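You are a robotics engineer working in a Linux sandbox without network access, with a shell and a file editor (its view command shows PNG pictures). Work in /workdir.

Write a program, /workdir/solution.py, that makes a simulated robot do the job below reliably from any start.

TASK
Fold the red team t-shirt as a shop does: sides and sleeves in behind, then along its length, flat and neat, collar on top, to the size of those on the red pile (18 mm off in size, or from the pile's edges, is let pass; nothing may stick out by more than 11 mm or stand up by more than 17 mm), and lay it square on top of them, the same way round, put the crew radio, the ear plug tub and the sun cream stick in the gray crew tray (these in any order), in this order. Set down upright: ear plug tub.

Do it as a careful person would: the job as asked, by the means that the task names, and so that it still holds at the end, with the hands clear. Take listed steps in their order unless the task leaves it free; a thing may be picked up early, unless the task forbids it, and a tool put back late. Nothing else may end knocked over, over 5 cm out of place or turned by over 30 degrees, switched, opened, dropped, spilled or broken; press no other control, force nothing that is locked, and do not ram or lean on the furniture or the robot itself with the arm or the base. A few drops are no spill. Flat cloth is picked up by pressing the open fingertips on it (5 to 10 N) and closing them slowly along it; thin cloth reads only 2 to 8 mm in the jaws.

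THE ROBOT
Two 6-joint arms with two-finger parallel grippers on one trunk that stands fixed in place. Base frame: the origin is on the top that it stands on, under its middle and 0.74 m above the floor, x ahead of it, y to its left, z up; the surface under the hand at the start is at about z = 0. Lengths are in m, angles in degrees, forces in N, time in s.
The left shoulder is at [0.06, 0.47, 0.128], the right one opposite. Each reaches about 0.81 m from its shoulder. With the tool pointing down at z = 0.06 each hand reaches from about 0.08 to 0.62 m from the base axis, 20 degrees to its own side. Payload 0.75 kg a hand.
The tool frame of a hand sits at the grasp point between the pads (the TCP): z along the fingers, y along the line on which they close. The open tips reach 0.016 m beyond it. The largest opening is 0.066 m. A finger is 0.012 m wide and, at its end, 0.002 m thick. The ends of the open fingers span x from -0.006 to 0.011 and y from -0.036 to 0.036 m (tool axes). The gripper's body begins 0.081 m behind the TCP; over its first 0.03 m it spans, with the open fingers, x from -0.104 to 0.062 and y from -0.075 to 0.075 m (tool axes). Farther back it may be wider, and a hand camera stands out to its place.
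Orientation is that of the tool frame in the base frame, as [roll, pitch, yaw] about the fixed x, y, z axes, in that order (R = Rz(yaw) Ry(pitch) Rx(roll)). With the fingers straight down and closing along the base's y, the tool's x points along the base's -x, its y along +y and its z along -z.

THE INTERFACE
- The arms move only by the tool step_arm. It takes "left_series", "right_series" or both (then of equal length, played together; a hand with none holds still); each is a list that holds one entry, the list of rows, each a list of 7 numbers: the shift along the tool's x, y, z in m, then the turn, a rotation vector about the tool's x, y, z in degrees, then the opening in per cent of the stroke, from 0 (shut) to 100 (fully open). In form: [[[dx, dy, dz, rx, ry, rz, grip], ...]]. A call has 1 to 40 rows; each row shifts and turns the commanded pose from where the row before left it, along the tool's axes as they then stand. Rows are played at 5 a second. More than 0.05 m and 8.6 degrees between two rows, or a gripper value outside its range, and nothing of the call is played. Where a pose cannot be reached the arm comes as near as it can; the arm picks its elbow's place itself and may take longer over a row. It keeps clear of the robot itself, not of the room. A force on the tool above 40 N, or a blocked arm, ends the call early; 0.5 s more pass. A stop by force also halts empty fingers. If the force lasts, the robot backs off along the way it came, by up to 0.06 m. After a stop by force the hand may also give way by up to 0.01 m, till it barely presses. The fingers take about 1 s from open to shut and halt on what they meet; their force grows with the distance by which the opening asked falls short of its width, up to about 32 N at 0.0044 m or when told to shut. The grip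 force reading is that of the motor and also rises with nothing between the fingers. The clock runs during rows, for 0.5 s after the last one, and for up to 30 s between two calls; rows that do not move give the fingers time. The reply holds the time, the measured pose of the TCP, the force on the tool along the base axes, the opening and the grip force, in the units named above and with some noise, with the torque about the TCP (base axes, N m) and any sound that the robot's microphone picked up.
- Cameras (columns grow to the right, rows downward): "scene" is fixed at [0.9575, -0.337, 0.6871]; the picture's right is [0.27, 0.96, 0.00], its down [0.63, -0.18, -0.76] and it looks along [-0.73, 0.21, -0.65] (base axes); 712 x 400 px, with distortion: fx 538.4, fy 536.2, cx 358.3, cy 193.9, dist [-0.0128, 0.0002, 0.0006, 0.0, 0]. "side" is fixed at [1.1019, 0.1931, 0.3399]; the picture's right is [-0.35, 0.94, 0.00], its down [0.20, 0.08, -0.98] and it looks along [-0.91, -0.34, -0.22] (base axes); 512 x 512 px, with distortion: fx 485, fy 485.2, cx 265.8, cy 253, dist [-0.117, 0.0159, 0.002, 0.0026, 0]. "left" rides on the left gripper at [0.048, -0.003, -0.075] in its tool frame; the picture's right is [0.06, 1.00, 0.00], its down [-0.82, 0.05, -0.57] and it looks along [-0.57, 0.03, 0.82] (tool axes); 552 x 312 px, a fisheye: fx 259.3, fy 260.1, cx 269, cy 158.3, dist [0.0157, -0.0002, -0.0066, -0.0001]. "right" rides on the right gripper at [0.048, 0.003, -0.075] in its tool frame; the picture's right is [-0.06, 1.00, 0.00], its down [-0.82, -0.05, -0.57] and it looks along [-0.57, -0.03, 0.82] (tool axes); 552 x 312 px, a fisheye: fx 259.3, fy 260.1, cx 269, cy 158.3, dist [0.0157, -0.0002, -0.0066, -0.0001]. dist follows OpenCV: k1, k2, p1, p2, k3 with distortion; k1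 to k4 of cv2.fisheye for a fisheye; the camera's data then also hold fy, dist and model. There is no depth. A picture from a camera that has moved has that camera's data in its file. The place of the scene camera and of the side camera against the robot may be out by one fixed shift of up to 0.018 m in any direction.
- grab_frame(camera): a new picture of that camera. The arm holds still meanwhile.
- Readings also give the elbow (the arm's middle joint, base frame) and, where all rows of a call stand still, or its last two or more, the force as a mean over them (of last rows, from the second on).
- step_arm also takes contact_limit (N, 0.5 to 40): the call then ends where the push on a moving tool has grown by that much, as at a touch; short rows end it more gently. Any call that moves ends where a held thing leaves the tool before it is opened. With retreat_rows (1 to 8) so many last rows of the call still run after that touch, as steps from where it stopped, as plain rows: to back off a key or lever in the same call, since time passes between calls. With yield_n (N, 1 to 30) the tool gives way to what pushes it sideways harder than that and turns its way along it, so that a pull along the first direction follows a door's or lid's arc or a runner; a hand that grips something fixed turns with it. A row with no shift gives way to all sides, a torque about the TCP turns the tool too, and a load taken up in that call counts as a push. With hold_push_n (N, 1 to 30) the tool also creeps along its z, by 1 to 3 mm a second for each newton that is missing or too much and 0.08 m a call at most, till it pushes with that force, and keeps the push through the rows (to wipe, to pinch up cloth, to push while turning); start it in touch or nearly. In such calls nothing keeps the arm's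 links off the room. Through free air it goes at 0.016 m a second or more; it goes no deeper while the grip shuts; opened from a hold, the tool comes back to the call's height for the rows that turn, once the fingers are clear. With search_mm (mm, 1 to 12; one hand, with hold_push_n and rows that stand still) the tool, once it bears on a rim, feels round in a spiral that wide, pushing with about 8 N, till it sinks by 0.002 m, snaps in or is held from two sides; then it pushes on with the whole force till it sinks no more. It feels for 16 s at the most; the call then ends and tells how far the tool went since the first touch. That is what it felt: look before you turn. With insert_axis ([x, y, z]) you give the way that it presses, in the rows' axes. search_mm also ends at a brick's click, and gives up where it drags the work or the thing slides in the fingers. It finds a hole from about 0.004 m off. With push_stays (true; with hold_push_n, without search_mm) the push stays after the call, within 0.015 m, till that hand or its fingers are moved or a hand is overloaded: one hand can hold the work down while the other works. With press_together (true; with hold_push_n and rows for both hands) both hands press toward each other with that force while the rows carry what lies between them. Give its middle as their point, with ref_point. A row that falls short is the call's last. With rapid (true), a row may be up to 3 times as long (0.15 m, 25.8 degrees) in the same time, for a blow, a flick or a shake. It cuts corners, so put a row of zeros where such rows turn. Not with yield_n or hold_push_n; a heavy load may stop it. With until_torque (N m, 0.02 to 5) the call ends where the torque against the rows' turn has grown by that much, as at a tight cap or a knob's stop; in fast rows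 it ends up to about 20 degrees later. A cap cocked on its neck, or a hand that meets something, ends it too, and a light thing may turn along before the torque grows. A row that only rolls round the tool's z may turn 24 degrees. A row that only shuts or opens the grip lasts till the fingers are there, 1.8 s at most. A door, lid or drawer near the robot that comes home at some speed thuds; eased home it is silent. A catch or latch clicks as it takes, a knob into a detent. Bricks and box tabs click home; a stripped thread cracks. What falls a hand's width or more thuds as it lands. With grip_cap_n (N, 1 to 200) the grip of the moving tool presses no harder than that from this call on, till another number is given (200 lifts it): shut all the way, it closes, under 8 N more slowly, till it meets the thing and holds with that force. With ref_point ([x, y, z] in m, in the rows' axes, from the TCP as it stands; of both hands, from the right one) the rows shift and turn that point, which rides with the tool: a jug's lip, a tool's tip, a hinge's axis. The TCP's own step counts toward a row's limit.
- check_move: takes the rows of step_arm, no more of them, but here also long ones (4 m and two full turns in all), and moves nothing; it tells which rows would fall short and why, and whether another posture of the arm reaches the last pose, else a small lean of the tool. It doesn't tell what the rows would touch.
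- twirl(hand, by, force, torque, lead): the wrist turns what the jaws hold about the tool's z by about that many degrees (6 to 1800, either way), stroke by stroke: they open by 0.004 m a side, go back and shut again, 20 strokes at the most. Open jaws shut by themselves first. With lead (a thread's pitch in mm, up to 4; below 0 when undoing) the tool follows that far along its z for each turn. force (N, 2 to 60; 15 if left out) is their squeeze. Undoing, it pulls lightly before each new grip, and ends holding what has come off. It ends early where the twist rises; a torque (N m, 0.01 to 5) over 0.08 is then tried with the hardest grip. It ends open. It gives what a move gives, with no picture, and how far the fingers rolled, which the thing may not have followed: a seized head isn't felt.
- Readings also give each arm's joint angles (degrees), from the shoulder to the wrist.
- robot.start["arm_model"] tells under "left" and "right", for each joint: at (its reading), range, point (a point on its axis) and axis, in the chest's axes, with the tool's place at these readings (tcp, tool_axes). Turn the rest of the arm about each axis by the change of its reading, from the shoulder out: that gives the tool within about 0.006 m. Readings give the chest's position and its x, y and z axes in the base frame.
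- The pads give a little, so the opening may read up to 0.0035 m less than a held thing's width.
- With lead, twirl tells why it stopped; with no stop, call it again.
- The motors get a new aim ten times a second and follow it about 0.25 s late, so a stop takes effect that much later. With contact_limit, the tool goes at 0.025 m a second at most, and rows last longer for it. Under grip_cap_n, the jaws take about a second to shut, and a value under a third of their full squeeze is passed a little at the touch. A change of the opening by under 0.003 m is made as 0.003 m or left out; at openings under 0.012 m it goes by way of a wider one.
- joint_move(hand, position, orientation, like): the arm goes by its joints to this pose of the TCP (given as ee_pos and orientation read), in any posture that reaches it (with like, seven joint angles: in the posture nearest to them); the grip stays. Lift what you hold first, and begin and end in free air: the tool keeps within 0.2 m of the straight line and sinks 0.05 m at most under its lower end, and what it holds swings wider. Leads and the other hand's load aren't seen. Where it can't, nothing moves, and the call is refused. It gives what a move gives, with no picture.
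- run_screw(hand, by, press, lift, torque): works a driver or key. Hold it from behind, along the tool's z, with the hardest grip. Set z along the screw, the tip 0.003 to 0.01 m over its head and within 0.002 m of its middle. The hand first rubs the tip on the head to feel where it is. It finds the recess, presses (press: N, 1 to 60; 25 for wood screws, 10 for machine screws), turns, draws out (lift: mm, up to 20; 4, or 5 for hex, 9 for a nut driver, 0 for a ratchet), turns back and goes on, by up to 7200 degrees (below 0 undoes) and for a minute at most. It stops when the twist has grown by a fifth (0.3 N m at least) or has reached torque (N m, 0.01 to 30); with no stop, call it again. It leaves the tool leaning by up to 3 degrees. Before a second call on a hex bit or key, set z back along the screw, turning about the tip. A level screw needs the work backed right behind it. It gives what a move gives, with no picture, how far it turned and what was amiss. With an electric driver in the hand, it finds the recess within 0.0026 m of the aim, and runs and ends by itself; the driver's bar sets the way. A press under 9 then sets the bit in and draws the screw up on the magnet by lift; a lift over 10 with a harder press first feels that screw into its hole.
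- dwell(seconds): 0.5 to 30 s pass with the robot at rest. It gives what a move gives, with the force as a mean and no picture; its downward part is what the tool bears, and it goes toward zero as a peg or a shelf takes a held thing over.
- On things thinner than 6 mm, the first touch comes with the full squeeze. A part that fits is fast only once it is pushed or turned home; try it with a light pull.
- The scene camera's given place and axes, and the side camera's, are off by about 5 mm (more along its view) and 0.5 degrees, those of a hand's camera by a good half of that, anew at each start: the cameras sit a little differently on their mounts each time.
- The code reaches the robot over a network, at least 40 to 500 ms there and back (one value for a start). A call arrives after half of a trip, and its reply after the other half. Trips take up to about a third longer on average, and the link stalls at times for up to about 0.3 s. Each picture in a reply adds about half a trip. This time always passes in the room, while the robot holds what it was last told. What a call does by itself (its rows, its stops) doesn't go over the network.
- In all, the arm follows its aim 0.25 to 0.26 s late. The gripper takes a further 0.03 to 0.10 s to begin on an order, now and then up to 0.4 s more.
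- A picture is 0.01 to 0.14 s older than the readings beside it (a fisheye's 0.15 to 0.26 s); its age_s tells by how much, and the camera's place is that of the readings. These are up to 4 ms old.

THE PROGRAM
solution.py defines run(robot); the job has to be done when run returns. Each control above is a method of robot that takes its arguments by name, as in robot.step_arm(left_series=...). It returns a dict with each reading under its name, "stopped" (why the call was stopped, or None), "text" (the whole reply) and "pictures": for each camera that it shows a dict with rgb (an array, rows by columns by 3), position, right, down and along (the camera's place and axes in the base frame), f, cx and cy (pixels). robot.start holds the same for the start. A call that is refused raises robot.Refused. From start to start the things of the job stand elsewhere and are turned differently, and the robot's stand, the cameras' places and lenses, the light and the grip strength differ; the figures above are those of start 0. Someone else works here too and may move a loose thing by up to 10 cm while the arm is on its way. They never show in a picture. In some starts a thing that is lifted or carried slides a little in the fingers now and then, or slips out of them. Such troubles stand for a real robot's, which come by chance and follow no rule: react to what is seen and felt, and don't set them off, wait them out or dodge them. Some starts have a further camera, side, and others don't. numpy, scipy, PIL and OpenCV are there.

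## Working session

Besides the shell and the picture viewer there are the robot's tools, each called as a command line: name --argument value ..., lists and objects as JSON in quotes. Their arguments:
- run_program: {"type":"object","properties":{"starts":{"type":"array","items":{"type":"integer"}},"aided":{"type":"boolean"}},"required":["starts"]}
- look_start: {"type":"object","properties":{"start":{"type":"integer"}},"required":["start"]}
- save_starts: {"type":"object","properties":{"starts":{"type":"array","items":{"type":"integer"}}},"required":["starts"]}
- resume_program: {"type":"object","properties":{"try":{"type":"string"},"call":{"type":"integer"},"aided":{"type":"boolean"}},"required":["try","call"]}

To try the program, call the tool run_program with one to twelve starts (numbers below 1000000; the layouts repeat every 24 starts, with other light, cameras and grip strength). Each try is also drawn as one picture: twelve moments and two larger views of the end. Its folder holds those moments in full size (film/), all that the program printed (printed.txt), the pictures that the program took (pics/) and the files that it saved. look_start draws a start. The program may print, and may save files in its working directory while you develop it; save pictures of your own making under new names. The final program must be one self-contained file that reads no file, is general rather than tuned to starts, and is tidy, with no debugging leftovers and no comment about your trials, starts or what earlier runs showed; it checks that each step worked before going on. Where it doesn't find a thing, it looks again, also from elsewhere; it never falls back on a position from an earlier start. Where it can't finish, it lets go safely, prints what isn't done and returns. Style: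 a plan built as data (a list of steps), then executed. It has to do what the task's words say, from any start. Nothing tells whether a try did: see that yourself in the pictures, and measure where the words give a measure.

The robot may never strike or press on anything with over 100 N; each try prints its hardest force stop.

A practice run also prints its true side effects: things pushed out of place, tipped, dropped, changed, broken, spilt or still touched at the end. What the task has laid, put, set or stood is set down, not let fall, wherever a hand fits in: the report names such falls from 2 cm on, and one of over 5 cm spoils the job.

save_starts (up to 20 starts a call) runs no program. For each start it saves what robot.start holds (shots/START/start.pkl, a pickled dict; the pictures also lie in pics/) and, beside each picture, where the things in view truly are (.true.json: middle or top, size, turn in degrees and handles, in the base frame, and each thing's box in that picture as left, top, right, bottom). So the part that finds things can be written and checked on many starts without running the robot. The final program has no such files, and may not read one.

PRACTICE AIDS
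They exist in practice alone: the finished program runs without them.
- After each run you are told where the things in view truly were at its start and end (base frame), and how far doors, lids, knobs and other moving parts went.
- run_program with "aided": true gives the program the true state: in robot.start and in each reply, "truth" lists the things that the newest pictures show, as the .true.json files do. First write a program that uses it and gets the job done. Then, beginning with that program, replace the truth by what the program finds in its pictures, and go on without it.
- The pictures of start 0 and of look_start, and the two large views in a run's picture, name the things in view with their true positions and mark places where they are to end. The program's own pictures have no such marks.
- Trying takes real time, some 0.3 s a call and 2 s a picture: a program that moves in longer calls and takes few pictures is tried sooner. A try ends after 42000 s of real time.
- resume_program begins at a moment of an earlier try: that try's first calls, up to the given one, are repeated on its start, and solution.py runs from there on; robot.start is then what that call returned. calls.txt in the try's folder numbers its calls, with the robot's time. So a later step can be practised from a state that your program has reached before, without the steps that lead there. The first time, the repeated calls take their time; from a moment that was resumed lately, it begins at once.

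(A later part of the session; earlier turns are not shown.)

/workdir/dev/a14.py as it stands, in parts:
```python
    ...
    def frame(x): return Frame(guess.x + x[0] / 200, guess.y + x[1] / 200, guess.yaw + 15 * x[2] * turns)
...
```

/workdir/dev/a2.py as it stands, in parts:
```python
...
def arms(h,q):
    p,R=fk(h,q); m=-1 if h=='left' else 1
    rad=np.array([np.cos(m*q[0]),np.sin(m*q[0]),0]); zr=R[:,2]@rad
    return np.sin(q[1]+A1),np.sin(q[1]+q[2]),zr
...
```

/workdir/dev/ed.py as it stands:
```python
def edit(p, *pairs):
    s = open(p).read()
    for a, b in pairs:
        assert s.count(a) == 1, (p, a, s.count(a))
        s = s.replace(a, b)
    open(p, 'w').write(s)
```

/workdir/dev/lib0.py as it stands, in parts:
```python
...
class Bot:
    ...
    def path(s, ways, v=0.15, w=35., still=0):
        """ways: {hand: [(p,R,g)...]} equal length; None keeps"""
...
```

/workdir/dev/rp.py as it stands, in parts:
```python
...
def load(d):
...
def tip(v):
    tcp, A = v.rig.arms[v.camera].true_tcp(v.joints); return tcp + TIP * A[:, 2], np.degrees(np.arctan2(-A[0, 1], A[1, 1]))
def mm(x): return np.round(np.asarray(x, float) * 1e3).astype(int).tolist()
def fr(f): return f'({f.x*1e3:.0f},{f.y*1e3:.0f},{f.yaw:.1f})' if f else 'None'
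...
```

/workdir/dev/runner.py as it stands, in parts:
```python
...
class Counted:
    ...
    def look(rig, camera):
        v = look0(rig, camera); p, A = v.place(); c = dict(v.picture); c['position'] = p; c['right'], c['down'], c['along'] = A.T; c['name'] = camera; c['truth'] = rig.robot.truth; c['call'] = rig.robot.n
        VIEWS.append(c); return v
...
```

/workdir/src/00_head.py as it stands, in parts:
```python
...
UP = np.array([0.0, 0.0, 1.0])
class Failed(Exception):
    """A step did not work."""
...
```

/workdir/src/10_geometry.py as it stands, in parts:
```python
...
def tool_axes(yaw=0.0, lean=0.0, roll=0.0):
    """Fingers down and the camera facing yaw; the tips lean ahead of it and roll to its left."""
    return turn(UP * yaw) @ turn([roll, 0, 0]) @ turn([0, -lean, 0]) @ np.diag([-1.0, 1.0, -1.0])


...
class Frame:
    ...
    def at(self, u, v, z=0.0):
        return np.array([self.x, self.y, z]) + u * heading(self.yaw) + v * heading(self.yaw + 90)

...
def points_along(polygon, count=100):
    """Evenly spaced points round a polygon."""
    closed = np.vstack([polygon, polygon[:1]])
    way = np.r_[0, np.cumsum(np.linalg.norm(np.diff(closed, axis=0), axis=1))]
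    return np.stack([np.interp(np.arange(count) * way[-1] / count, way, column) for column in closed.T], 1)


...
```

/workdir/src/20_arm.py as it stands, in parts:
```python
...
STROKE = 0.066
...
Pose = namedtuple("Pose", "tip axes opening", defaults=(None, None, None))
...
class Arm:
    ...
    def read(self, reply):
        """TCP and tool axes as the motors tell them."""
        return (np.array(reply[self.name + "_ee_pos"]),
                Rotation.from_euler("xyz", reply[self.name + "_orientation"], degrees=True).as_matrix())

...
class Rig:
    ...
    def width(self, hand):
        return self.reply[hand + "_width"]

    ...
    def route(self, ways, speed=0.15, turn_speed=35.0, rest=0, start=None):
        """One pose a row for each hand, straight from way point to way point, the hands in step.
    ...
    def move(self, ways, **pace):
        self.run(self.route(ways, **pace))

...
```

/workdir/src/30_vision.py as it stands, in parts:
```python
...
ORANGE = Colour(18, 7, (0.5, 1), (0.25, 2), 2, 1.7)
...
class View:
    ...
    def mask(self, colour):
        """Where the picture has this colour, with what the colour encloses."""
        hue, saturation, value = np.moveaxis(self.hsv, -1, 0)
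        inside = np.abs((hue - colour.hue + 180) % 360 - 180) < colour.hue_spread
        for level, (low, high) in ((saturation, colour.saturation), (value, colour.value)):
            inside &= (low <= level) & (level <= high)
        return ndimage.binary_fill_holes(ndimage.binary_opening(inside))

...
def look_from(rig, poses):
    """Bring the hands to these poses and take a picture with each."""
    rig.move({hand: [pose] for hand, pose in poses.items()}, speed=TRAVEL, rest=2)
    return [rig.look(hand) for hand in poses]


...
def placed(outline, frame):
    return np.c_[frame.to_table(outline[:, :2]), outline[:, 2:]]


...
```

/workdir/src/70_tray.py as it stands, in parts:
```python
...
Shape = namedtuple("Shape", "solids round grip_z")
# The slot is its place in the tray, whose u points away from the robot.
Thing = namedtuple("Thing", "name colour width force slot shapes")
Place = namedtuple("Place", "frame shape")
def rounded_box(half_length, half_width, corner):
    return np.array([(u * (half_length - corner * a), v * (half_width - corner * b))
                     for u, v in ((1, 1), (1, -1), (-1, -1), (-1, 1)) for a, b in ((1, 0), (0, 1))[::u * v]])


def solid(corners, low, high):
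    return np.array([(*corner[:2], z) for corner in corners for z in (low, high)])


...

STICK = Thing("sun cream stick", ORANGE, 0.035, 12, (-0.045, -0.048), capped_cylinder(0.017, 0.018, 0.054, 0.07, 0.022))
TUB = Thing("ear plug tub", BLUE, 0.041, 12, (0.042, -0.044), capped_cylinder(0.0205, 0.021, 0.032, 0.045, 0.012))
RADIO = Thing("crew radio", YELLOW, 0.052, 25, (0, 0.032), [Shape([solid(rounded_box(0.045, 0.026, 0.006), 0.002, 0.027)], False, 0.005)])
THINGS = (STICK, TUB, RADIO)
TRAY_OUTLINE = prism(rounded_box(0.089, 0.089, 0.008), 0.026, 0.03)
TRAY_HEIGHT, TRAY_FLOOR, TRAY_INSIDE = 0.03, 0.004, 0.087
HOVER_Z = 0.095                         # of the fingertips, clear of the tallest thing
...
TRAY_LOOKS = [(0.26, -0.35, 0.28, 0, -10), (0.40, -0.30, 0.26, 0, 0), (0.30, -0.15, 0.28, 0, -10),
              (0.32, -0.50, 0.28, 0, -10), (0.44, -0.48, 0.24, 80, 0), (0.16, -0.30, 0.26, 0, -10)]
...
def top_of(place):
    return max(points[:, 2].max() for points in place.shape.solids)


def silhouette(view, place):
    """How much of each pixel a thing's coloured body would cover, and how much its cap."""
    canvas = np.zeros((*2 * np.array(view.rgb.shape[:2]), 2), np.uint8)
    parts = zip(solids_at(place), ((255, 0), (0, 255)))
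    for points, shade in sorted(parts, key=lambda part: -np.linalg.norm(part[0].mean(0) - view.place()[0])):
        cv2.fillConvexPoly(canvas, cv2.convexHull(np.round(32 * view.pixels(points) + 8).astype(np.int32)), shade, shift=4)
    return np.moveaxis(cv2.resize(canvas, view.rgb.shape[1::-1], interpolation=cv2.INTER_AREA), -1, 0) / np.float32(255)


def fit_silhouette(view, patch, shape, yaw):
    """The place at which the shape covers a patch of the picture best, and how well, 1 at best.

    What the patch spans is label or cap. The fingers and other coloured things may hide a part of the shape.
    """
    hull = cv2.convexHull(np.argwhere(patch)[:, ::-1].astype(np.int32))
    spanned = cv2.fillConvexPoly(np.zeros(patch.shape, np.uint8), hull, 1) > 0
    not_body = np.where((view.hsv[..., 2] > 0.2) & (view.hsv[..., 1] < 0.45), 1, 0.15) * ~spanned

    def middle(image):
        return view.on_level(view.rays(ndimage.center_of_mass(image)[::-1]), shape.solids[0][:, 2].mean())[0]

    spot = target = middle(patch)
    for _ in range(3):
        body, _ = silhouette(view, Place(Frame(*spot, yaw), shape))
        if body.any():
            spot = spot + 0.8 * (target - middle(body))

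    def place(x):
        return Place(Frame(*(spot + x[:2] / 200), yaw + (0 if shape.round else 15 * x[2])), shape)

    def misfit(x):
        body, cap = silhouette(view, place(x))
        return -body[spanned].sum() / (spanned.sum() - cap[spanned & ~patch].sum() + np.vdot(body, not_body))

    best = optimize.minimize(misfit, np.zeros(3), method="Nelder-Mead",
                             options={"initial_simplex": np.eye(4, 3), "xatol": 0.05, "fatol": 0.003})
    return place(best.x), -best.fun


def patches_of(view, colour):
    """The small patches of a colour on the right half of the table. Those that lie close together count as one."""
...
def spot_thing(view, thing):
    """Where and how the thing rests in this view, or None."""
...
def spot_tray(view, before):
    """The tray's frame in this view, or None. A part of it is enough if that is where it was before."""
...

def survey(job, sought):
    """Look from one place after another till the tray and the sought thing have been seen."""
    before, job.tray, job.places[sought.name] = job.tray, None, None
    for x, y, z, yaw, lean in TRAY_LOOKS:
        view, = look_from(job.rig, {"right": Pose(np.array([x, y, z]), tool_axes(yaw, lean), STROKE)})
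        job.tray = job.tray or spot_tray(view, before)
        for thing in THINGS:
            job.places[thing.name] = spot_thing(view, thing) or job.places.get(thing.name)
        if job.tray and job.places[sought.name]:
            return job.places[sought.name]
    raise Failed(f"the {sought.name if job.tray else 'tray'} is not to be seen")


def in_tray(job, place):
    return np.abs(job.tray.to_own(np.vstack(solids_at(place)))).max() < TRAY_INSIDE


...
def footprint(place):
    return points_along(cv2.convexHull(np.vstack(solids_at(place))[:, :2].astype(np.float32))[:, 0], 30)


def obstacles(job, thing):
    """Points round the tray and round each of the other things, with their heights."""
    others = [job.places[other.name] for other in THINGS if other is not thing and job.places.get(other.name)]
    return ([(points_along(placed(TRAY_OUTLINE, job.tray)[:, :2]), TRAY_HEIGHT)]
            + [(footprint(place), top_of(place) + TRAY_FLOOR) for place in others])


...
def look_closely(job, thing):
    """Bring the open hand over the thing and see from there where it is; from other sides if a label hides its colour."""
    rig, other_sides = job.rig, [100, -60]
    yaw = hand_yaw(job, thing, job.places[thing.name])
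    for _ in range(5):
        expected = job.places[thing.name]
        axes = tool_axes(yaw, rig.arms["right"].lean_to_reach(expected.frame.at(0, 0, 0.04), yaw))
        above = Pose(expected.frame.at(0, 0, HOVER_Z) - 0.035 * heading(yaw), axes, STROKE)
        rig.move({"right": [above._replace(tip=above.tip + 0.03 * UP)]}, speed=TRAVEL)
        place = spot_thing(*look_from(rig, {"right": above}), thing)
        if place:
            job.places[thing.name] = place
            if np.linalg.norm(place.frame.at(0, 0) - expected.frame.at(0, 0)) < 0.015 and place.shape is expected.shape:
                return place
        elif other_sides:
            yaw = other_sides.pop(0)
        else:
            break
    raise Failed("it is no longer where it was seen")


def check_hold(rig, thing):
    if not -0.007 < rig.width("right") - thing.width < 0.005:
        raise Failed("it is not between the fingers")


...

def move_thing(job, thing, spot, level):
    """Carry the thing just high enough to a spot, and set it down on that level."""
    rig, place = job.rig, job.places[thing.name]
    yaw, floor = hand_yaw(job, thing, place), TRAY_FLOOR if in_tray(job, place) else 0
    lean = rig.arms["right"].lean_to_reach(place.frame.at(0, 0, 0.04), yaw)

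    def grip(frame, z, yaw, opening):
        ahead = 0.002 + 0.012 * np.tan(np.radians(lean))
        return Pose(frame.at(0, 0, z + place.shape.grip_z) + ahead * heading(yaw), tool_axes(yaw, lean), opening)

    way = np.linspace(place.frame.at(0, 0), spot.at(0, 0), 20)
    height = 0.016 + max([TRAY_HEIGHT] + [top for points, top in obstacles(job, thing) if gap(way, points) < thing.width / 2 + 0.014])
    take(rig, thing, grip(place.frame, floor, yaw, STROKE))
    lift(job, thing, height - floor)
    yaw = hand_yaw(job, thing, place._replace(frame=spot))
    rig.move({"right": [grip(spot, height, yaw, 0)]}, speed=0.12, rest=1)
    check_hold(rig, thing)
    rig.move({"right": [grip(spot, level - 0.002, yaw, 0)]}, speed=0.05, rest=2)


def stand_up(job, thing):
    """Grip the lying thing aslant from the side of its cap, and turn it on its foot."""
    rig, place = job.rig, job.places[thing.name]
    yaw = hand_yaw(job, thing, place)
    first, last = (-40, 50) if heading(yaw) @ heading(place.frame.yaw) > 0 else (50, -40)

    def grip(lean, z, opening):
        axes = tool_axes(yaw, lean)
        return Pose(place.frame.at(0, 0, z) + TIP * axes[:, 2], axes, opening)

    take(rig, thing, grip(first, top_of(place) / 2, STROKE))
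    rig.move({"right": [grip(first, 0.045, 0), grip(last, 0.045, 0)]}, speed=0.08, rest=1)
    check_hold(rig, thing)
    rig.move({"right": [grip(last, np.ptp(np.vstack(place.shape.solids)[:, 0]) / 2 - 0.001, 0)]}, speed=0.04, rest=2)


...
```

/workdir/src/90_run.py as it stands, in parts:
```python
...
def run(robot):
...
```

```bash
cd /workdir && cat dev/b.sh dev/runner.py dev/x_tub.py dev/ts.py dev/rp.py dev/mt.py dev/ed.py; ls runs | tail -15; ls runs/125_start291 | head
```

```text
#!/bin/bash
# b.sh 'settings' [checkpoint.json] [extra.py]
cd /workdir
cat src/[0-9]*.py dev/runner.py > solution.py
if [ -n "$2" ]; then echo "CK = json.loads(r'''$(cat $2)''')" >> solution.py; python3 -c "import json;print('resume at call',json.load(open('$2'))['call'])"; fi
echo "$1" >> solution.py
if [ -n "$3" ]; then cat $3 >> solution.py; fi
python3 -m py_compile solution.py; date

# ======================= dev runner =======================
import pickle, json, time, sys
from numpy import array
np.set_printoptions(linewidth=200, suppress=True, precision=4)
T0 = time.time(); VIEWS = []; CK = None; ONLY = None; STOP = None; SNAP = True; VERBOSE = True; SIDES = ('length', 'lay')
LOG = open('log.txt', 'w')
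def P(*a):
    print(*a, file=LOG, flush=True)
    if str(a[0]).startswith(('Not done', '   REFUSED')): print(*a, flush=True)
def mm(x): return np.round(np.asarray(x, float) * 1e3).astype(int).tolist()
def fr(f): return f'({f.x*1e3:.0f},{f.y*1e3:.0f},{f.yaw:.1f})' if f else 'None'
def sh(s): return f'{fr(s.frame)} len {s.length*1e3:.0f} skew {s.skew*1e3:.0f} ' + ' '.join(f'{k}:{mm(v)}' for k, v in s.edges.items())
class Counted:
    def __init__(s, robot, n=0): s._r = robot; s.n = n; s.start = robot.start; s.Refused = robot.Refused; s.truth = robot.start.get('truth'); s.merged = {}
    def __getattr__(s, name):
        f = getattr(s._r, name)
        def g(*a, **k):
            s.n += 1
            try: r = f(*a, **k)
            except s._r.Refused as e: P('   REFUSED', name, e); raise
            if r.get('truth'):
                s.truth = r['truth']
                if r.get('pictures'): s.merged.update({(t['name'], 'folded' in t['name'] and t['centre'][2] > 0.02): t for t in r['truth'] if 'centre' in t})
            if r.get('stopped') or 'out of reach' in r['text']: P('   STOP', s.n, name, r.get('stopped'), '|', r['text'][:300].replace('\n', ' '))
            if r.get('sound') or r.get('heard'): P('   SOUND', s.n, r.get('sound') or r.get('heard'))
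            return r
        return g
def say(rig, tag, hands=HANDS):
    L = rig.reply
    P(f"   {tag} #{rig.robot.n} t={L['time_s']:.1f} " + ' | '.join(f"{h[0]} {mm(rig.where(h).tip)} e{mm(rig.where(h).tip-rig.arms[h].pose.tip)} F{np.round(L[h+'_ft_force']).astype(int).tolist()} w{L[h+'_width']*1e3:.1f}" for h in hands))
def _wrap():
    g = globals()
    pp0 = g['push_pile']
    def pp(job, face, push, longest):
        P(f'   PUSH way {face.way} len {min(longest, push.length)*1e3:.0f}/{push.length*1e3:.0f} bend {push.first:.1f} {push.last:.1f} slant {push.slant:.1f} from {fr(job.pile)}'); pp0(job, face, push, longest); P('      -> pile', fr(job.pile))
    g['push_pile'] = pp
    look0, play0, fs0, fp0, st0, mo0 = Rig.look, Rig.play, g['fit_shirt'], g['fit_place'], g['spot_thing'], g['match_outline']
    def look(rig, camera):
        v = look0(rig, camera); p, A = v.place(); c = dict(v.picture); c['position'] = p; c['right'], c['down'], c['along'] = A.T; c['name'] = camera; c['truth'] = rig.robot.truth; c['call'] = rig.robot.n
        VIEWS.append(c); return v
    def play(rig, rows, **o):
        r = play0(rig, rows, **o)
        if VERBOSE and min(p[-1].tip[2] for p in rows.values()) < 0.075 or any(rig.arms[h].pose.opening == 0 for h in rows): say(rig, sys._getframe(3).f_code.co_name[:10] if sys._getframe(2).f_code.co_name == 'move' else sys._getframe(1).f_code.co_name[:10], list(rows))
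        return r
    def fs(views, guess):
        f = fs0(views, guess); P(f'   shirt guess {sh(guess)}\n   shirt fit   {sh(f.values)} misfit {f.misfit:.1f} seen {f.seen:.2f} [view {len(VIEWS)-1}]'); return f
    def fp(views, colour, outline, guess):
        f = fp0(views, colour, outline, guess); P(f"   {'pile' if colour is RED else 'tray'} guess {fr(guess)} fit {fr(f.values)} misfit {f.misfit:.1f} seen {f.seen:.2f} [view {len(VIEWS)-1}]"); return f
    def st(view, thing):
        r = st0(view, thing); P(f"   spot {thing.name} {fr(r.frame) + ('' if r.shape is thing.shapes[0] else ' LYING') if r else None} [view {len(VIEWS)-1}]"); return r
    def mo(*a, **k):
        r = mo0(*a, **k); P(f'   match {fr(r[0])} {r[1]:.2f}'); return r
    Rig.look, Rig.play, g['fit_shirt'], g['fit_place'], g['spot_thing'], g['match_outline'] = look, play, fs, fp, st, mo
def snap(rig, cams=('scene', 'side')):
    for c in cams:
        if c in rig.robot.start['pictures'] or c == 'scene':
            try: rig.look(c)
            except rig.robot.Refused: pass
def save(job, name, done):
    rig = job.rig
    with np.printoptions(precision=17, suppress=False):
        d = dict(call=rig.robot.n, done=sorted(x for x in done if x), scene=rig.scene_errors.tolist(), job={k: repr(getattr(job, k)) for k in ('shirt', 'pile', 'pile_home')})
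    for h, a in rig.arms.items():
        d[h] = dict(errors=a.errors.tolist(), aim=[x.tolist() for x in a.aim], pose=[a.pose.tip.tolist(), a.pose.axes.tolist(), float(a.pose.opening)], trend=a.trend.tolist())
    json.dump(d, open(f'ck_{name}.json', 'w'))
def load(job, d):
    rig = job.rig; rig.scene_errors = np.array(d['scene'])
    for h, a in rig.arms.items():
        e = d[h]; a.errors = np.array(e['errors']); a.aim = tuple(np.array(x) for x in e['aim']); a.pose = Pose(np.array(e['pose'][0]), np.array(e['pose'][1]), e['pose'][2]); a.trend = np.array(e['trend']); a.aim_guessed = False
    for k, v in d['job'].items(): setattr(job, k, eval(v))
def truths(rig):
    for t in rig.robot.merged.values():
        if t['name'] == 'red team t-shirt': P('   TRUE shirt corners', [mm(p) for p in t['corners']], 'own', [mm(p) for p in t['own_corners']], 'neck', mm(t['neck']), 'top', t['top_z'])
        elif any(k in t['name'] for k in ('folded', 'pile', 'tray', 'radio', 'tub', 'stick')) and 'centre' in t: P('   TRUE', t['name'], mm(t['centre']), t.get('yaw'), t.get('tilt', ''))
def run(robot):
    _wrap()
    job, done = Job(Rig(Counted(robot, CK['call'] if CK else 0))), {None}
    if CK: load(job, CK); done |= set(CK['done'])
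    for step in PLAN:
        if step.name in done or (ONLY and step.name not in ONLY): continue
        if step.needs not in done and not ONLY: P('Not done:', step.what); continue
        P(f"== {step.name} t={job.rig.reply['time_s']:.0f} real={time.time()-T0:.0f} call={job.rig.robot.n}"); VIEWS.clear(); ok = True
        try:
            perform(job, step); done.add(step.name)
        except (Failed, robot.Refused) as trouble:
            P(f'Not done: {step.what} ({trouble})'); ok = False; snap(job.rig); let_go(job.rig)
        finally:
            if step.name in SIDES and job.shirt: sides(job)
            if SNAP and step.name not in ('shirt', 'pile', 'stick', 'tub', 'radio'): snap(job.rig); truths(job.rig)
            pickle.dump(VIEWS, open(step.name + '.pkl', 'wb')); save(job, step.name, done)
        if step.name == 'shirt' and ok: P('   open shirt', sh(job.shirt))
        if step.name == STOP or (not ok and STOP): break
    P(f"== end t={job.rig.reply['time_s']:.0f} real={time.time()-T0:.0f} call={job.rig.robot.n}")
def sides(job, near=True):
    """low views of the shirt from both sides and from the collar end"""
    rig, s = job.rig, job.shirt; f = s.frame; z = s.level + 0.035
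    mid = min(s.length, 0.3) / 2
    try:
        look_from(rig, {h: Pose(f.at(mid, a.side * 0.22, z + 0.12), tool_axes(f.yaw - 90 * a.side, 0), STROKE) for h, a in rig.arms.items()})
        look_from(rig, {h: Pose(f.at(mid, a.side * 0.19, z + 0.03), tool_axes(f.yaw - 90 * a.side, 25), STROKE) for h, a in rig.arms.items()})
        rig.move({h: [Pose(f.at(mid, a.side * 0.22, z + 0.14))] for h, a in rig.arms.items()}, speed=TRAVEL)
        rig.park()
        if s.level:
            look_from(rig, {'left': Pose(f.at(-0.10, 0, z + 0.1), tool_axes(f.yaw, 0), STROKE)})
            look_from(rig, {'left': Pose(f.at(-0.09, 0, z + 0.03), tool_axes(f.yaw, 22), STROKE)})
            rig.move({'left': [Pose(f.at(-0.09, 0, z + 0.15))]}, speed=TRAVEL); rig.park(['left'])
    except Failed as e: P('   sides failed', e)
CAL=[[0.006108215285563696, -0.013240764060505469, 0.0050887336218529925, -0.3653802250499344, -0.5545136222418767, 0.6177038626305471], [0.12252642902211094, 0.1543695650733548, -0.6169103163457211, -1.6608874500018052, -1.673850761956084, -0.2656767443551722, -0.00275219411640026, -0.0006140892202425058, -0.0018142432326756328, -0.004143359460546107, -0.0005151795852499598, -0.0002864797636552099, -0.04655385818833027, -0.05368401038930694, 0.012980201519253802], [-0.303858416238493, 0.11844336000090355, -0.14548418185604162, 0.2090531864028904, -0.37811281759203513, -1.481469417060999, 0.0016652055966234376, 0.00102190699491673, -0.0001864469706481923, -0.0033045620835234495, 0.0009258594973242347, 0.0010268521940474608, 0.11418467118384366, -0.02460305873732838, -0.02948313949192179]]


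TILT = globals().get('TILT', 62)
def run(robot):
    _wrap(); g = globals()
    rig = Rig(Counted(robot, 207)); job = Job(rig)
    rig.scene_errors = np.array(CAL[0])
    for h, e in zip(HANDS, CAL[1:]):
        a = rig.arms[h]; a.errors = np.array(e); rig.resume_from_reading(a)
    a = rig.arms['right']; a.pose = a.pose._replace(opening=0)
    def tr(tag):
        rig.look('scene'); P('  ##', tag, [(t['name'][-5:], mm(t['centre']), t['yaw'], t.get('tilt')) for t in rig.robot.merged.values() if any(k in t['name'] for k in ('stick', 'tub', 'radio'))])
    l0, r0 = g['lift'], g['raise_hand']
    def l(job, thing, height):
        try: l0(job, thing, height)
        finally:
            v = [View(rig, 'right', c) for c in VIEWS[-2:]]; m = [x.mask(thing.colour)[:250, 150:400] for x in v]; P('   IoU', (m[0] & m[1]).sum() / (m[0] | m[1]).sum(), m[0].sum())
    def r(rig, hand): r0(rig, hand); tr('raised')
    g['lift'], g['raise_hand'] = l, r
    try:
        rig.run({'right': [a.pose._replace(opening=STROKE)] * 4}); raise_hand(rig, 'right'); rig.jump('right', a.rest_pose)
        put_in_tray(job, STICK)
        survey(job, TUB); p = look_closely(job, TUB)
        take(rig, TUB, Pose(p.frame.at(0, 0, 0.018), tool_axes(0), STROKE))
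        rig.move({'right': [Pose(p.frame.at(0, 0, 0.1)), Pose(job.tray.at(0.03, 0.03, 0.1), tool_axes(DROP_YAW, TILT)), Pose(job.tray.at(0.03, 0.03, 0.045))]}, rest=1)
        raise_hand(rig, 'right'); rig.jump('right', a.rest_pose); P('== TUB')
        put_in_tray(job, TUB); P('== RADIO'); put_in_tray(job, RADIO); P('== CHECK'); check_tray(job); tr('end')
    except Failed as e: P('Not done', e)
    pickle.dump(VIEWS, open('v.pkl', 'wb'))
# ts.py run thing a-b
import sys; sys.path.insert(0,'/workdir/dev')
from rp import *
rig,views=load(glob.glob('/workdir/runs/'+sys.argv[1]+'*')[0]); th=eval(sys.argv[2]); a,b=map(int,sys.argv[3].split('-'))
for v in views:
    if a<=v.n<=b and v.camera=='right':
        p=spot_thing(v,th); t,y=tip(v); print(v.n,'tip',mm(t),round(y),'->',fr(p.frame)+' shape%d'%[s is p.shape for s in th.shapes].index(True) if p else None)
# offline replay of an unaided run: load(d) -> rig, views (calibrated)
import glob, json, sys, os, pickle
sys.path.insert(0,'/workdir/dev')
exec(''.join(open(f).read() for f in sorted(glob.glob('/workdir/src/[0-9]*.py'))))
np.set_printoptions(linewidth=200, suppress=True, precision=3)
def mount(h):
    s = 1 if h == 'left' else -1
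    r = unit(np.array([0.06*s, .9982, 0])); a = unit(np.array([-.5732, .0345*s, .8188])); a = unit(a - r*(a@r))
    return np.array([.0475, -.003*s, -.075]), np.column_stack([r, np.cross(a, r), a])
class FakeRig:
    def __init__(s):
        s.arms = {n: Arm(n) for n in HANDS}; s.scene_errors = np.zeros(6); s.reply = {}
        for a in s.arms.values(): a.pose = a.rest_pose
def load(d):
    rig = FakeRig(); views = []
    for f in sorted(glob.glob(d + '/pics/*.png')):
        n, cam = os.path.basename(f)[:-4].split('_')
        if n == '000' or cam == 'side': continue
        p = json.load(open(f[:-4] + '.json')); p['rgb'] = cv2.imread(f)[:, :, ::-1].copy()
        if cam in HANDS:
            mp, mA = mount(cam); A = np.column_stack([p['right'], p['down'], p['along']]); U, _, Vt = np.linalg.svd(A); T = U @ Vt @ mA.T
            rig.reply = {cam + '_ee_pos': np.array(p['position']) - T @ mp, cam + '_orientation': Rotation.from_matrix(T).as_euler('xyz', degrees=True)}
        v = View(rig, cam, p); v.n = int(n); views.append(v)
    cf = d + '/cal.pkl'
    if os.path.exists(cf): rig.scene_errors, rig.arms['left'].errors, rig.arms['right'].errors, rig.open = pickle.load(open(cf, 'rb'))
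    else:
        rough, _ = match_outline(views[:3], RED, Shirt(Frame(0, 0, 0)).own_outline(), range(-30, 31, 3))
        rig.open = astuple(calibrate(rig, views[:19], rough))
        pickle.dump((rig.scene_errors, rig.arms['left'].errors, rig.arms['right'].errors, rig.open), open(cf, 'wb'))
    return rig, views
def cam(v):
    p, A = v.place(); c = dict(v.picture); c['position'] = p; c['right'], c['down'], c['along'] = A.T; c['name'] = v.camera; return c
def tip(v):
    tcp, A = v.rig.arms[v.camera].true_tcp(v.joints); return tcp + TIP * A[:, 2], np.degrees(np.arctan2(-A[0, 1], A[1, 1]))
def mm(x): return np.round(np.asarray(x, float) * 1e3).astype(int).tolist()
def fr(f): return f'({f.x*1e3:.0f},{f.y*1e3:.0f},{f.yaw:.1f})' if f else 'None'
def sh(s): return f'{fr(s.frame)} len {s.length*1e3:.0f} skew {s.skew*1e3:.0f} ' + ' '.join(f'{k}:{mm(v)}' for k, v in s.edges.items())
if __name__ == '__main__':
    rig, views = load(glob.glob('/workdir/runs/' + sys.argv[1] + '*')[0]); print(rig.open)
    for v in views[19:]:
        if v.camera in HANDS: t, y = tip(v); print(v.n, v.camera, mm(t), round(y, 1))
# mt.py run out cols scale n1 n2 ... | a-b : montage of right-hand pictures
import sys,glob,cv2,os,numpy as np
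d=glob.glob('/workdir/runs/'+sys.argv[1]+'*')[0]; cols=int(sys.argv[3]); sc=float(sys.argv[4]); ims=[]
rg=[[int(x) for x in a.split('-')] for a in sys.argv[5:]]
for f in sorted(glob.glob(d+'/pics/*.png')):
    n=int(os.path.basename(f).split('_')[0])
    if any(r[0]<=n<=r[-1] for r in rg):
        im=cv2.resize(cv2.imread(f),(int(552*sc),int(312*sc)),interpolation=cv2.INTER_AREA); cv2.putText(im,str(n),(2,14),0,0.5,(0,255,255),1); ims.append(im)
print(len(ims))
while len(ims)%cols: ims.append(np.zeros_like(ims[0]))
cv2.imwrite('/workdir/view/'+sys.argv[2]+'.png',np.vstack([np.hstack(ims[i:i+cols]) for i in range(0,len(ims),cols)]))
def edit(p, *pairs):
    s = open(p).read()
    for a, b in pairs:
        assert s.count(a) == 1, (p, a, s.count(a))
        s = s.replace(a, b)
    open(p, 'w').write(s)
124_start213
124_start221
124_start278
125_start288
125_start289
125_start290
125_start291
125_start292
125_start293
125_start294
125_start295
125_start296
125_start297
125_start298
125_start299
cal.pkl
calls.txt
film
film.png
pics
printed.txt
solution.py
```

```bash
cd /workdir && sed -n 215,236p runs/125_start291/calls.txt | cut -c1-200; echo; cat runs/125_start299/printed.txt | cut -c1-200; grep -n "" runs/125_start299/calls.txt | sed -n 195,290p | cut -c1-110; ls runs/125_start299/pics | grep png | tail -40 | tr '\n' ' '
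```

```text
215 401.8 s step_arm
216 403.8 s step_arm
217 405.2 s step_arm
218 406.8 s step_arm
219 409.4 s step_arm
220 409.5 s grab_frame
221 411.5 s step_arm
222 411.5 s grab_frame
223 414.3 s step_arm
224 415.4 s step_arm
225 415.5 s grab_frame
226 417.0 s step_arm
227 419.2 s step_arm
228 422.2 s step_arm
229 423.8 s step_arm
230 425.4 s step_arm
231 427.4 s joint_move
232 428.7 s step_arm
233 428.8 s grab_frame
234 431.7 s step_arm
235 432.9 s step_arm
236 433.0 s grab_frame

Not done: stand the ear plug tub in the tray (the ear plug tub is not to be seen)
Not done: see that all three are in the tray (the ear plug tub is not to be seen)
195:195 383.7 s grab_frame
196:196 387.1 s step_arm
197:197 388.4 s step_arm
198:198 388.6 s grab_frame
199:199 390.0 s step_arm
200:200 392.1 s step_arm
201:201 395.2 s step_arm
202:202 395.4 s grab_frame
203:203 396.8 s step_arm
204:204 397.0 s grab_frame
205:205 399.8 s step_arm
206:206 401.9 s step_arm
207:207 403.4 s step_arm
208:208 405.1 s step_arm
209:209 407.2 s step_arm
210:210 407.4 s grab_frame
211:211 411.2 s step_arm
212:212 412.5 s step_arm
213:213 412.8 s grab_frame
214:214 414.8 s step_arm
215:215 417.1 s step_arm
216:216 420.2 s step_arm
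217:217 420.4 s grab_frame
218:218 421.8 s step_arm
219:219 422.0 s grab_frame
220:220 425.6 s step_arm
221:221 427.7 s step_arm
222:222 429.2 s step_arm
223:223 430.9 s step_arm
224:224 433.6 s step_arm
225:225 433.8 s grab_frame
226:226 438.0 s step_arm
227:227 439.3 s step_arm
228:228 439.5 s grab_frame
229:229 443.3 s step_arm
230:230 445.6 s step_arm
231:231 448.7 s step_arm
232:232 452.6 s step_arm
233:233 454.3 s step_arm
234:234 455.8 s step_arm
235:235 457.5 s step_arm
236:236 460.3 s step_arm
237:237 460.5 s grab_frame
238:238 464.5 s step_arm
239:239 464.7 s grab_frame
240:240 467.2 s step_arm
241:241 467.4 s grab_frame
242:242 470.6 s step_arm
243:243 470.8 s grab_frame
244:244 475.0 s step_arm
245:245 475.2 s grab_frame
246:246 479.9 s step_arm
247:247 480.1 s grab_frame
248:248 482.1 s step_arm
249:249 483.0 s step_arm
250:250 483.9 s joint_move
251:251 485.2 s step_arm
252:252 486.1 s step_arm
253:253 487.5 s joint_move
254:254 488.9 s step_arm
255:255 489.1 s grab_frame
256:256 493.8 s step_arm
257:257 495.1 s step_arm
258:258 495.3 s grab_frame
259:259 496.9 s step_arm
260:260 499.2 s step_arm
261:261 501.1 s step_arm
262:262 501.3 s grab_frame
263:263 502.7 s step_arm
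264:264 502.9 s grab_frame
265:265 505.7 s step_arm
266:266 507.8 s step_arm
267:267 509.7 s step_arm
268:268 511.4 s step_arm
269:269 513.5 s step_arm
270:270 513.7 s grab_frame
271:271 516.5 s step_arm
272:272 516.7 s grab_frame
273:273 520.0 s step_arm
274:274 520.2 s grab_frame
275:275 522.8 s step_arm
276:276 523.0 s grab_frame
277:277 525.6 s step_arm
278:278 525.8 s grab_frame
279:279 529.1 s step_arm
280:280 529.3 s grab_frame
281:281 532.0 s step_arm
282:282 532.2 s grab_frame
283:283 535.4 s step_arm
284:284 535.6 s grab_frame
285:285 539.6 s step_arm
286:286 539.8 s grab_frame
287:287 544.6 s step_arm
288:288 544.8 s grab_frame
289:289 546.8 s step_arm
290:290 547.6 s step_arm
184_left.png 192_left.png 198_left.png 203_left.png 209_left.png 212_right.png 216_right.png 220_right.png 222_right.png 229_right.png 231_right.png 234_right.png 238_right.png 240_right.png 247_right.png 250_right.png 254_right.png 256_right.png 263_right.png 266_right.png 276_right.png 278_right.png 280_right.png 282_right.png 285_right.png 287_right.png 295_right.png 298_right.png 303_right.png 305_right.png 311_right.png 313_right.png 315_right.png 317_right.png 319_right.png 322_right.png 324_right.png 326_right.png 328_right.png 330_right.png 
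```

```bash
cd /workdir && export OMP_NUM_THREADS=1 && python3 dev/mt.py 125_start299 a 3 0.8 212-256
```

```text
13
```

View /workdir/view/a.png

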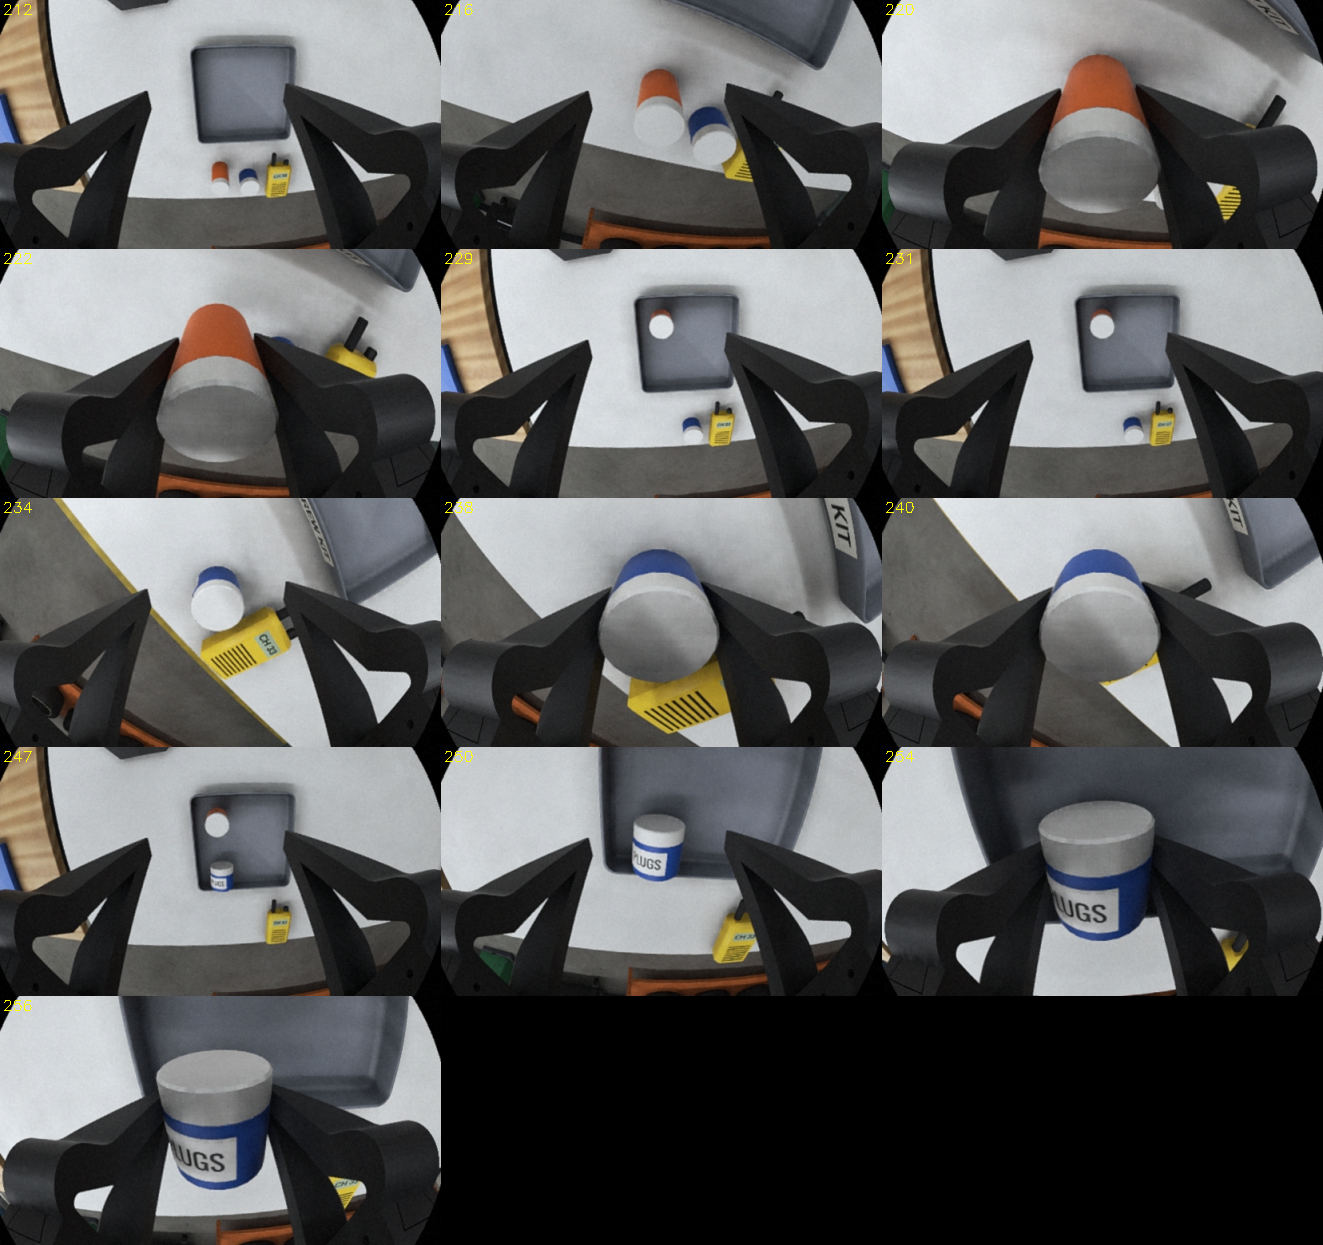

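```bash
cd /workdir && export OMP_NUM_THREADS=1 && cat > /tmp/e.py <<'EOF'
import sys; sys.path.insert(0,'/workdir/dev')
from ed import edit
edit('/workdir/src/70_tray.py',
('"name colour width force slot shapes"','"name colour force slot shapes"'),
('''STICK = Thing("sun cream stick", ORANGE, 0.035, 12,''','''def block(length, width, height):
    """Its shapes, flat and on its narrow side."""
    return [Shape([solid(rounded_box(length / 2, across / 2, 0.006), 0.002, up - 0.003)], False, 0.005)
            for across, up in ((width, height), (height, width))]


STICK = Thing("sun cream stick", ORANGE, 12,'''),
('BLUE, 0.041, 12,','BLUE, 12,'),
('YELLOW, 0.052, 25, (0, 0.032), [Shape([solid(rounded_box(0.045, 0.026, 0.006), 0.002, 0.027)], False, 0.005)])','YELLOW, 25, (0, 0.032), block(0.09, 0.052, 0.03))'),
('''def silhouette(view, place):''','''def width_of(place):
    return np.ptp(place.shape.solids[0][:, 1])


def same_place(place, other, distance):
    return place.shape is other.shape and np.linalg.norm(place.frame.at(0, 0) - other.frame.at(0, 0)) < distance


def span_of(patch):
    """What a patch of a picture spans."""
    canvas = np.zeros(patch.shape, np.uint8)
    if patch.any():
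        cv2.fillConvexPoly(canvas, cv2.convexHull(np.argwhere(patch)[:, ::-1].astype(np.int32)), 1)
    return canvas > 0


def silhouette(view, place):'''),
('''    hull = cv2.convexHull(np.argwhere(patch)[:, ::-1].astype(np.int32))
    spanned = cv2.fillConvexPoly(np.zeros(patch.shape, np.uint8), hull, 1) > 0
''','''    spanned = span_of(patch)
'''),
)
EOF
python3 /tmp/e.py
cat > dev/ts2.py <<'EOF'
# ts2.py run thing a-b : best match of each shape
import sys; sys.path.insert(0,'/workdir/dev')
from rp import *
for d in sorted(glob.glob('/workdir/runs/'+sys.argv[1]+'*')):
    rig,views=load(d); th=eval(sys.argv[2]); a,b=map(int,sys.argv[3].split('-'))
    for v in views:
        if a<=v.n<=b and v.camera=='right':
            ps=patches_of(v,th.colour); t,y=tip(v); o=''
            if not ps: continue
            for s in th.shapes:
                f=max((fit_silhouette(v,p,s,yaw) for p in ps for yaw in ([0] if s.round else range(0,180*len(s.solids),60))),key=lambda f:f[1]); o+=f' | {fr(f[0].frame)} {f[1]:.2f}'
            print(d[-3:],v.n,mm(t),round(y),o)
EOF
python3 dev/ts2.py 125_start291 RADIO 240-300; python3 dev/mt.py 125_start291 a 3 0.8 255-282
```

```text
291 241 [259, -348, 278] 0  | (521,-220,175.1) 0.90 | (508,-226,-16.0) 0.80
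291 244 [516, -326, 96] 60  | (518,-218,176.0) 0.86 | (513,-231,-10.6) 0.80
291 248 [531, -292, 12] 60  | (537,-192,95.7) 0.72 | (555,-200,63.8) 0.59
291 250 [533, -293, 58] 60  | (530,-159,105.1) 0.29 | (526,-190,114.2) 0.22
291 257 [259, -348, 279] 0  | (521,-220,-3.2) 0.89 | (507,-225,164.7) 0.80
291 259 [259, -347, 279] 0  | (521,-220,-3.3) 0.89 | (508,-225,-15.4) 0.80
291 262 [483, -217, 94] -4  | (519,-221,175.1) 0.97 | (512,-219,191.3) 0.65
291 271 [259, -352, 280] 0  | (558,-264,15.8) 0.67 | (542,-268,2.5) 0.91
291 274 [525, -272, 94] 15  | (545,-265,172.1) 0.66 | (539,-268,182.1) 0.97
291 282 [259, -351, 279] 0  | (560,-261,15.0) 0.67 | (543,-265,2.8) 0.91
291 286 [527, -268, 95] 14  | (546,-263,169.2) 0.66 | (539,-265,180.8) 0.97
291 294 [258, -348, 279] 0  | (557,-260,15.5) 0.67 | (543,-263,1.9) 0.90
291 297 [525, -268, 96] 16  | (546,-260,172.2) 0.66 | (539,-264,181.7) 0.98
6
```

View /workdir/view/a.png

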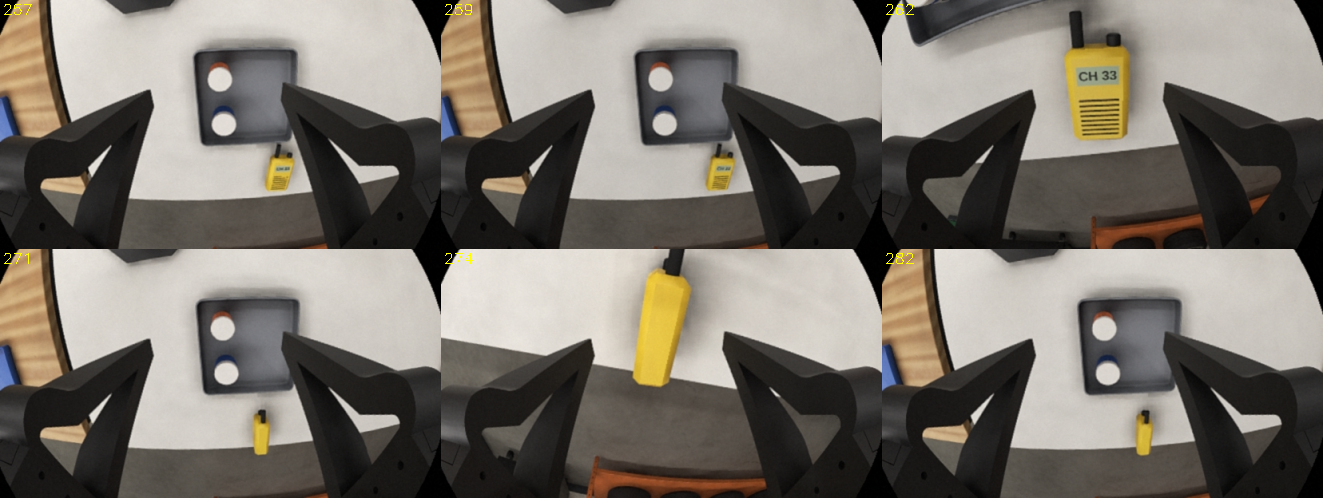

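```bash
cd /workdir && export OMP_NUM_THREADS=1 && cat > /tmp/e.py <<'EOF'
import sys; sys.path.insert(0,'/workdir/dev')
from ed import edit
s=open('/workdir/src/70_tray.py').read()
old_survey=s[s.index('def survey('):s.index('def in_tray(')]
old_hold=s[s.index('def check_hold('):s.index('def move_thing(')]
edit('/workdir/src/70_tray.py',
(old_survey,'''def survey_views(rig):
    """Views from one place after another. The scene camera sees the side that is turned away from the hand."""
    for x, y, z, yaw, lean in TRAY_LOOKS:
        yield from look_from(rig, {"right": Pose(np.array([x, y, z]), tool_axes(yaw, lean), STROKE)})
    yield rig.look("scene")


def survey(job, sought):
    """Look till the tray and the sought thing have been seen, and give its place. None if it has been lost from view."""
    before, job.tray, found = job.tray, None, {}
    for view in survey_views(job.rig):
        job.tray = job.tray or spot_tray(view, before)
        for thing in THINGS:
            place = spot_thing(view, thing)
            if place:
                job.places[thing.name] = found[thing.name] = place
        if job.tray and sought.name in found:
            break
    if not (job.tray and sought.name in job.places):
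        raise Failed(f"the {sought.name if job.tray else 'tray'} is not to be seen")
    return found.get(sought.name)


'''),
('''    others = [job.places[other.name] for other in THINGS if other is not thing and job.places.get(other.name)]
    return ([(points_along(placed(TRAY_OUTLINE, job.tray)[:, :2]), TRAY_HEIGHT)]
            + [(footprint(place), top_of(place) + TRAY_FLOOR) for place in others])
''','''    return ([(points_along(placed(TRAY_OUTLINE, job.tray)[:, :2]), TRAY_HEIGHT)]
            + [(footprint(place), top_of(place) + TRAY_FLOOR) for name, place in job.places.items() if name != thing.name])
'''),
('''            if np.linalg.norm(place.frame.at(0, 0) - expected.frame.at(0, 0)) < 0.015 and place.shape is expected.shape:
''','''            if same_place(place, expected, 0.015):
'''),
('''            break
    raise Failed("it is no longer where it was seen")
''','''            break
    del job.places[thing.name]
    raise Failed("it is no longer where it was seen")
'''),
(old_hold,'''def check_hold(job, thing):
    if not -0.007 < job.rig.width("right") - width_of(job.places[thing.name]) < 0.005:
        raise Failed("it is not between the fingers")


def take(job, thing, grip):
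    """Go down round the thing and grip it, if a last look from just over it shows it still in its place."""
    rig, expected = job.rig, job.places[thing.name]
    rig.move({"right": [grip._replace(tip=np.r_[grip.tip[:2], z]) for z in (HOVER_Z, top_of(expected) + 0.014)]},
             speed=0.1, rest=2)
    place = spot_thing(rig.look("right"), thing)
    if not (place and same_place(place, expected, 0.008)):
        raise Failed("it is no longer under the hand")
    rig.move({"right": [grip]}, speed=0.06, rest=1)
    rig.run({"right": [grip._replace(opening=0)] * 3}, grip_cap_n=thing.force)
    check_hold(job, thing)


def lift(job, thing, height):
    """Lift the gripped thing. If the hand's camera then has it elsewhere, it has slid and is put back."""
    rig, grip = job.rig, job.rig.arms["right"].pose
    before = rig.look("right")
    near = ndimage.binary_dilation(silhouette(before, job.places[thing.name])[0], iterations=12)
    rig.move({"right": [grip._replace(tip=grip.tip + height * UP)]}, speed=0.08)
    was, now = (view.mask(thing.colour) & near for view in (before, rig.look("right")))
    check_hold(job, thing)
    if (was & now).sum() < 0.5 * (was | now).sum():
        rig.run(rig.route({"right": [grip]}, speed=0.05), grip_cap_n=thing.force / 3)
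        raise Failed("it has slid in the fingers")


'''),
('< thing.width / 2 + 0.014])','< width_of(place) / 2 + 0.014])'),
('take(rig, thing, grip(place.frame','take(job, thing, grip(place.frame'),
('''    check_hold(rig, thing)
    rig.move({"right": [grip(spot, level - 0.002, yaw, 0)]}, speed=0.05, rest=2)
''','''    check_hold(job, thing)
    rig.move({"right": [grip(spot, level - 0.002, yaw, 0)]}, speed=0.05, rest=2)
    job.places[thing.name] = place._replace(frame=spot)
'''),
('take(rig, thing, grip(first','take(job, thing, grip(first'),
('''    check_hold(rig, thing)
    rig.move({"right": [grip(last,''','''    check_hold(job, thing)
    rig.move({"right": [grip(last,'''),
)
EOF
python3 /tmp/e.py; grep -n "span_of\|check_hold\|thing.width" src/*.py; ls runs | grep -E "^(072|074|076|098|123|124)" | head -30; ls shots | wc -l; ls shots | tr '\n' ' '; ls runs/098*/ | head -30
```

```text
src/70_tray.py:61:def span_of(patch):
src/70_tray.py:83:    spanned = span_of(patch)
src/70_tray.py:236:def check_hold(job, thing):
src/70_tray.py:251:    check_hold(job, thing)
src/70_tray.py:261:    check_hold(job, thing)
src/70_tray.py:283:    check_hold(job, thing)
src/70_tray.py:300:    check_hold(job, thing)
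072_start180
072_start181
072_start182
072_start183
072_start184
072_start185
072_start186
072_start187
072_start188
072_start189
072_start190
072_start191
074_start168
074_start169
074_start170
074_start171
074_start172
074_start173
074_start174
074_start175
074_start176
074_start177
074_start178
074_start179
076_start168
076_start171
076_start178
076_start179
076_start180
076_start181
24
0 1 10 11 12 13 14 15 16 17 18 19 2 20 21 22 23 3 4 5 6 7 8 9 runs/098_start253/:
cal.pkl
calls.txt
end.json
film
film.png
pics
printed.txt
solution.py

runs/098_start254/:
cal.pkl
calls.txt
end.json
film
film.png
pics
printed.txt
solution.py

runs/098_start258/:
cal.pkl
calls.txt
end.json
film
film.png
pics
printed.txt
solution.py
```

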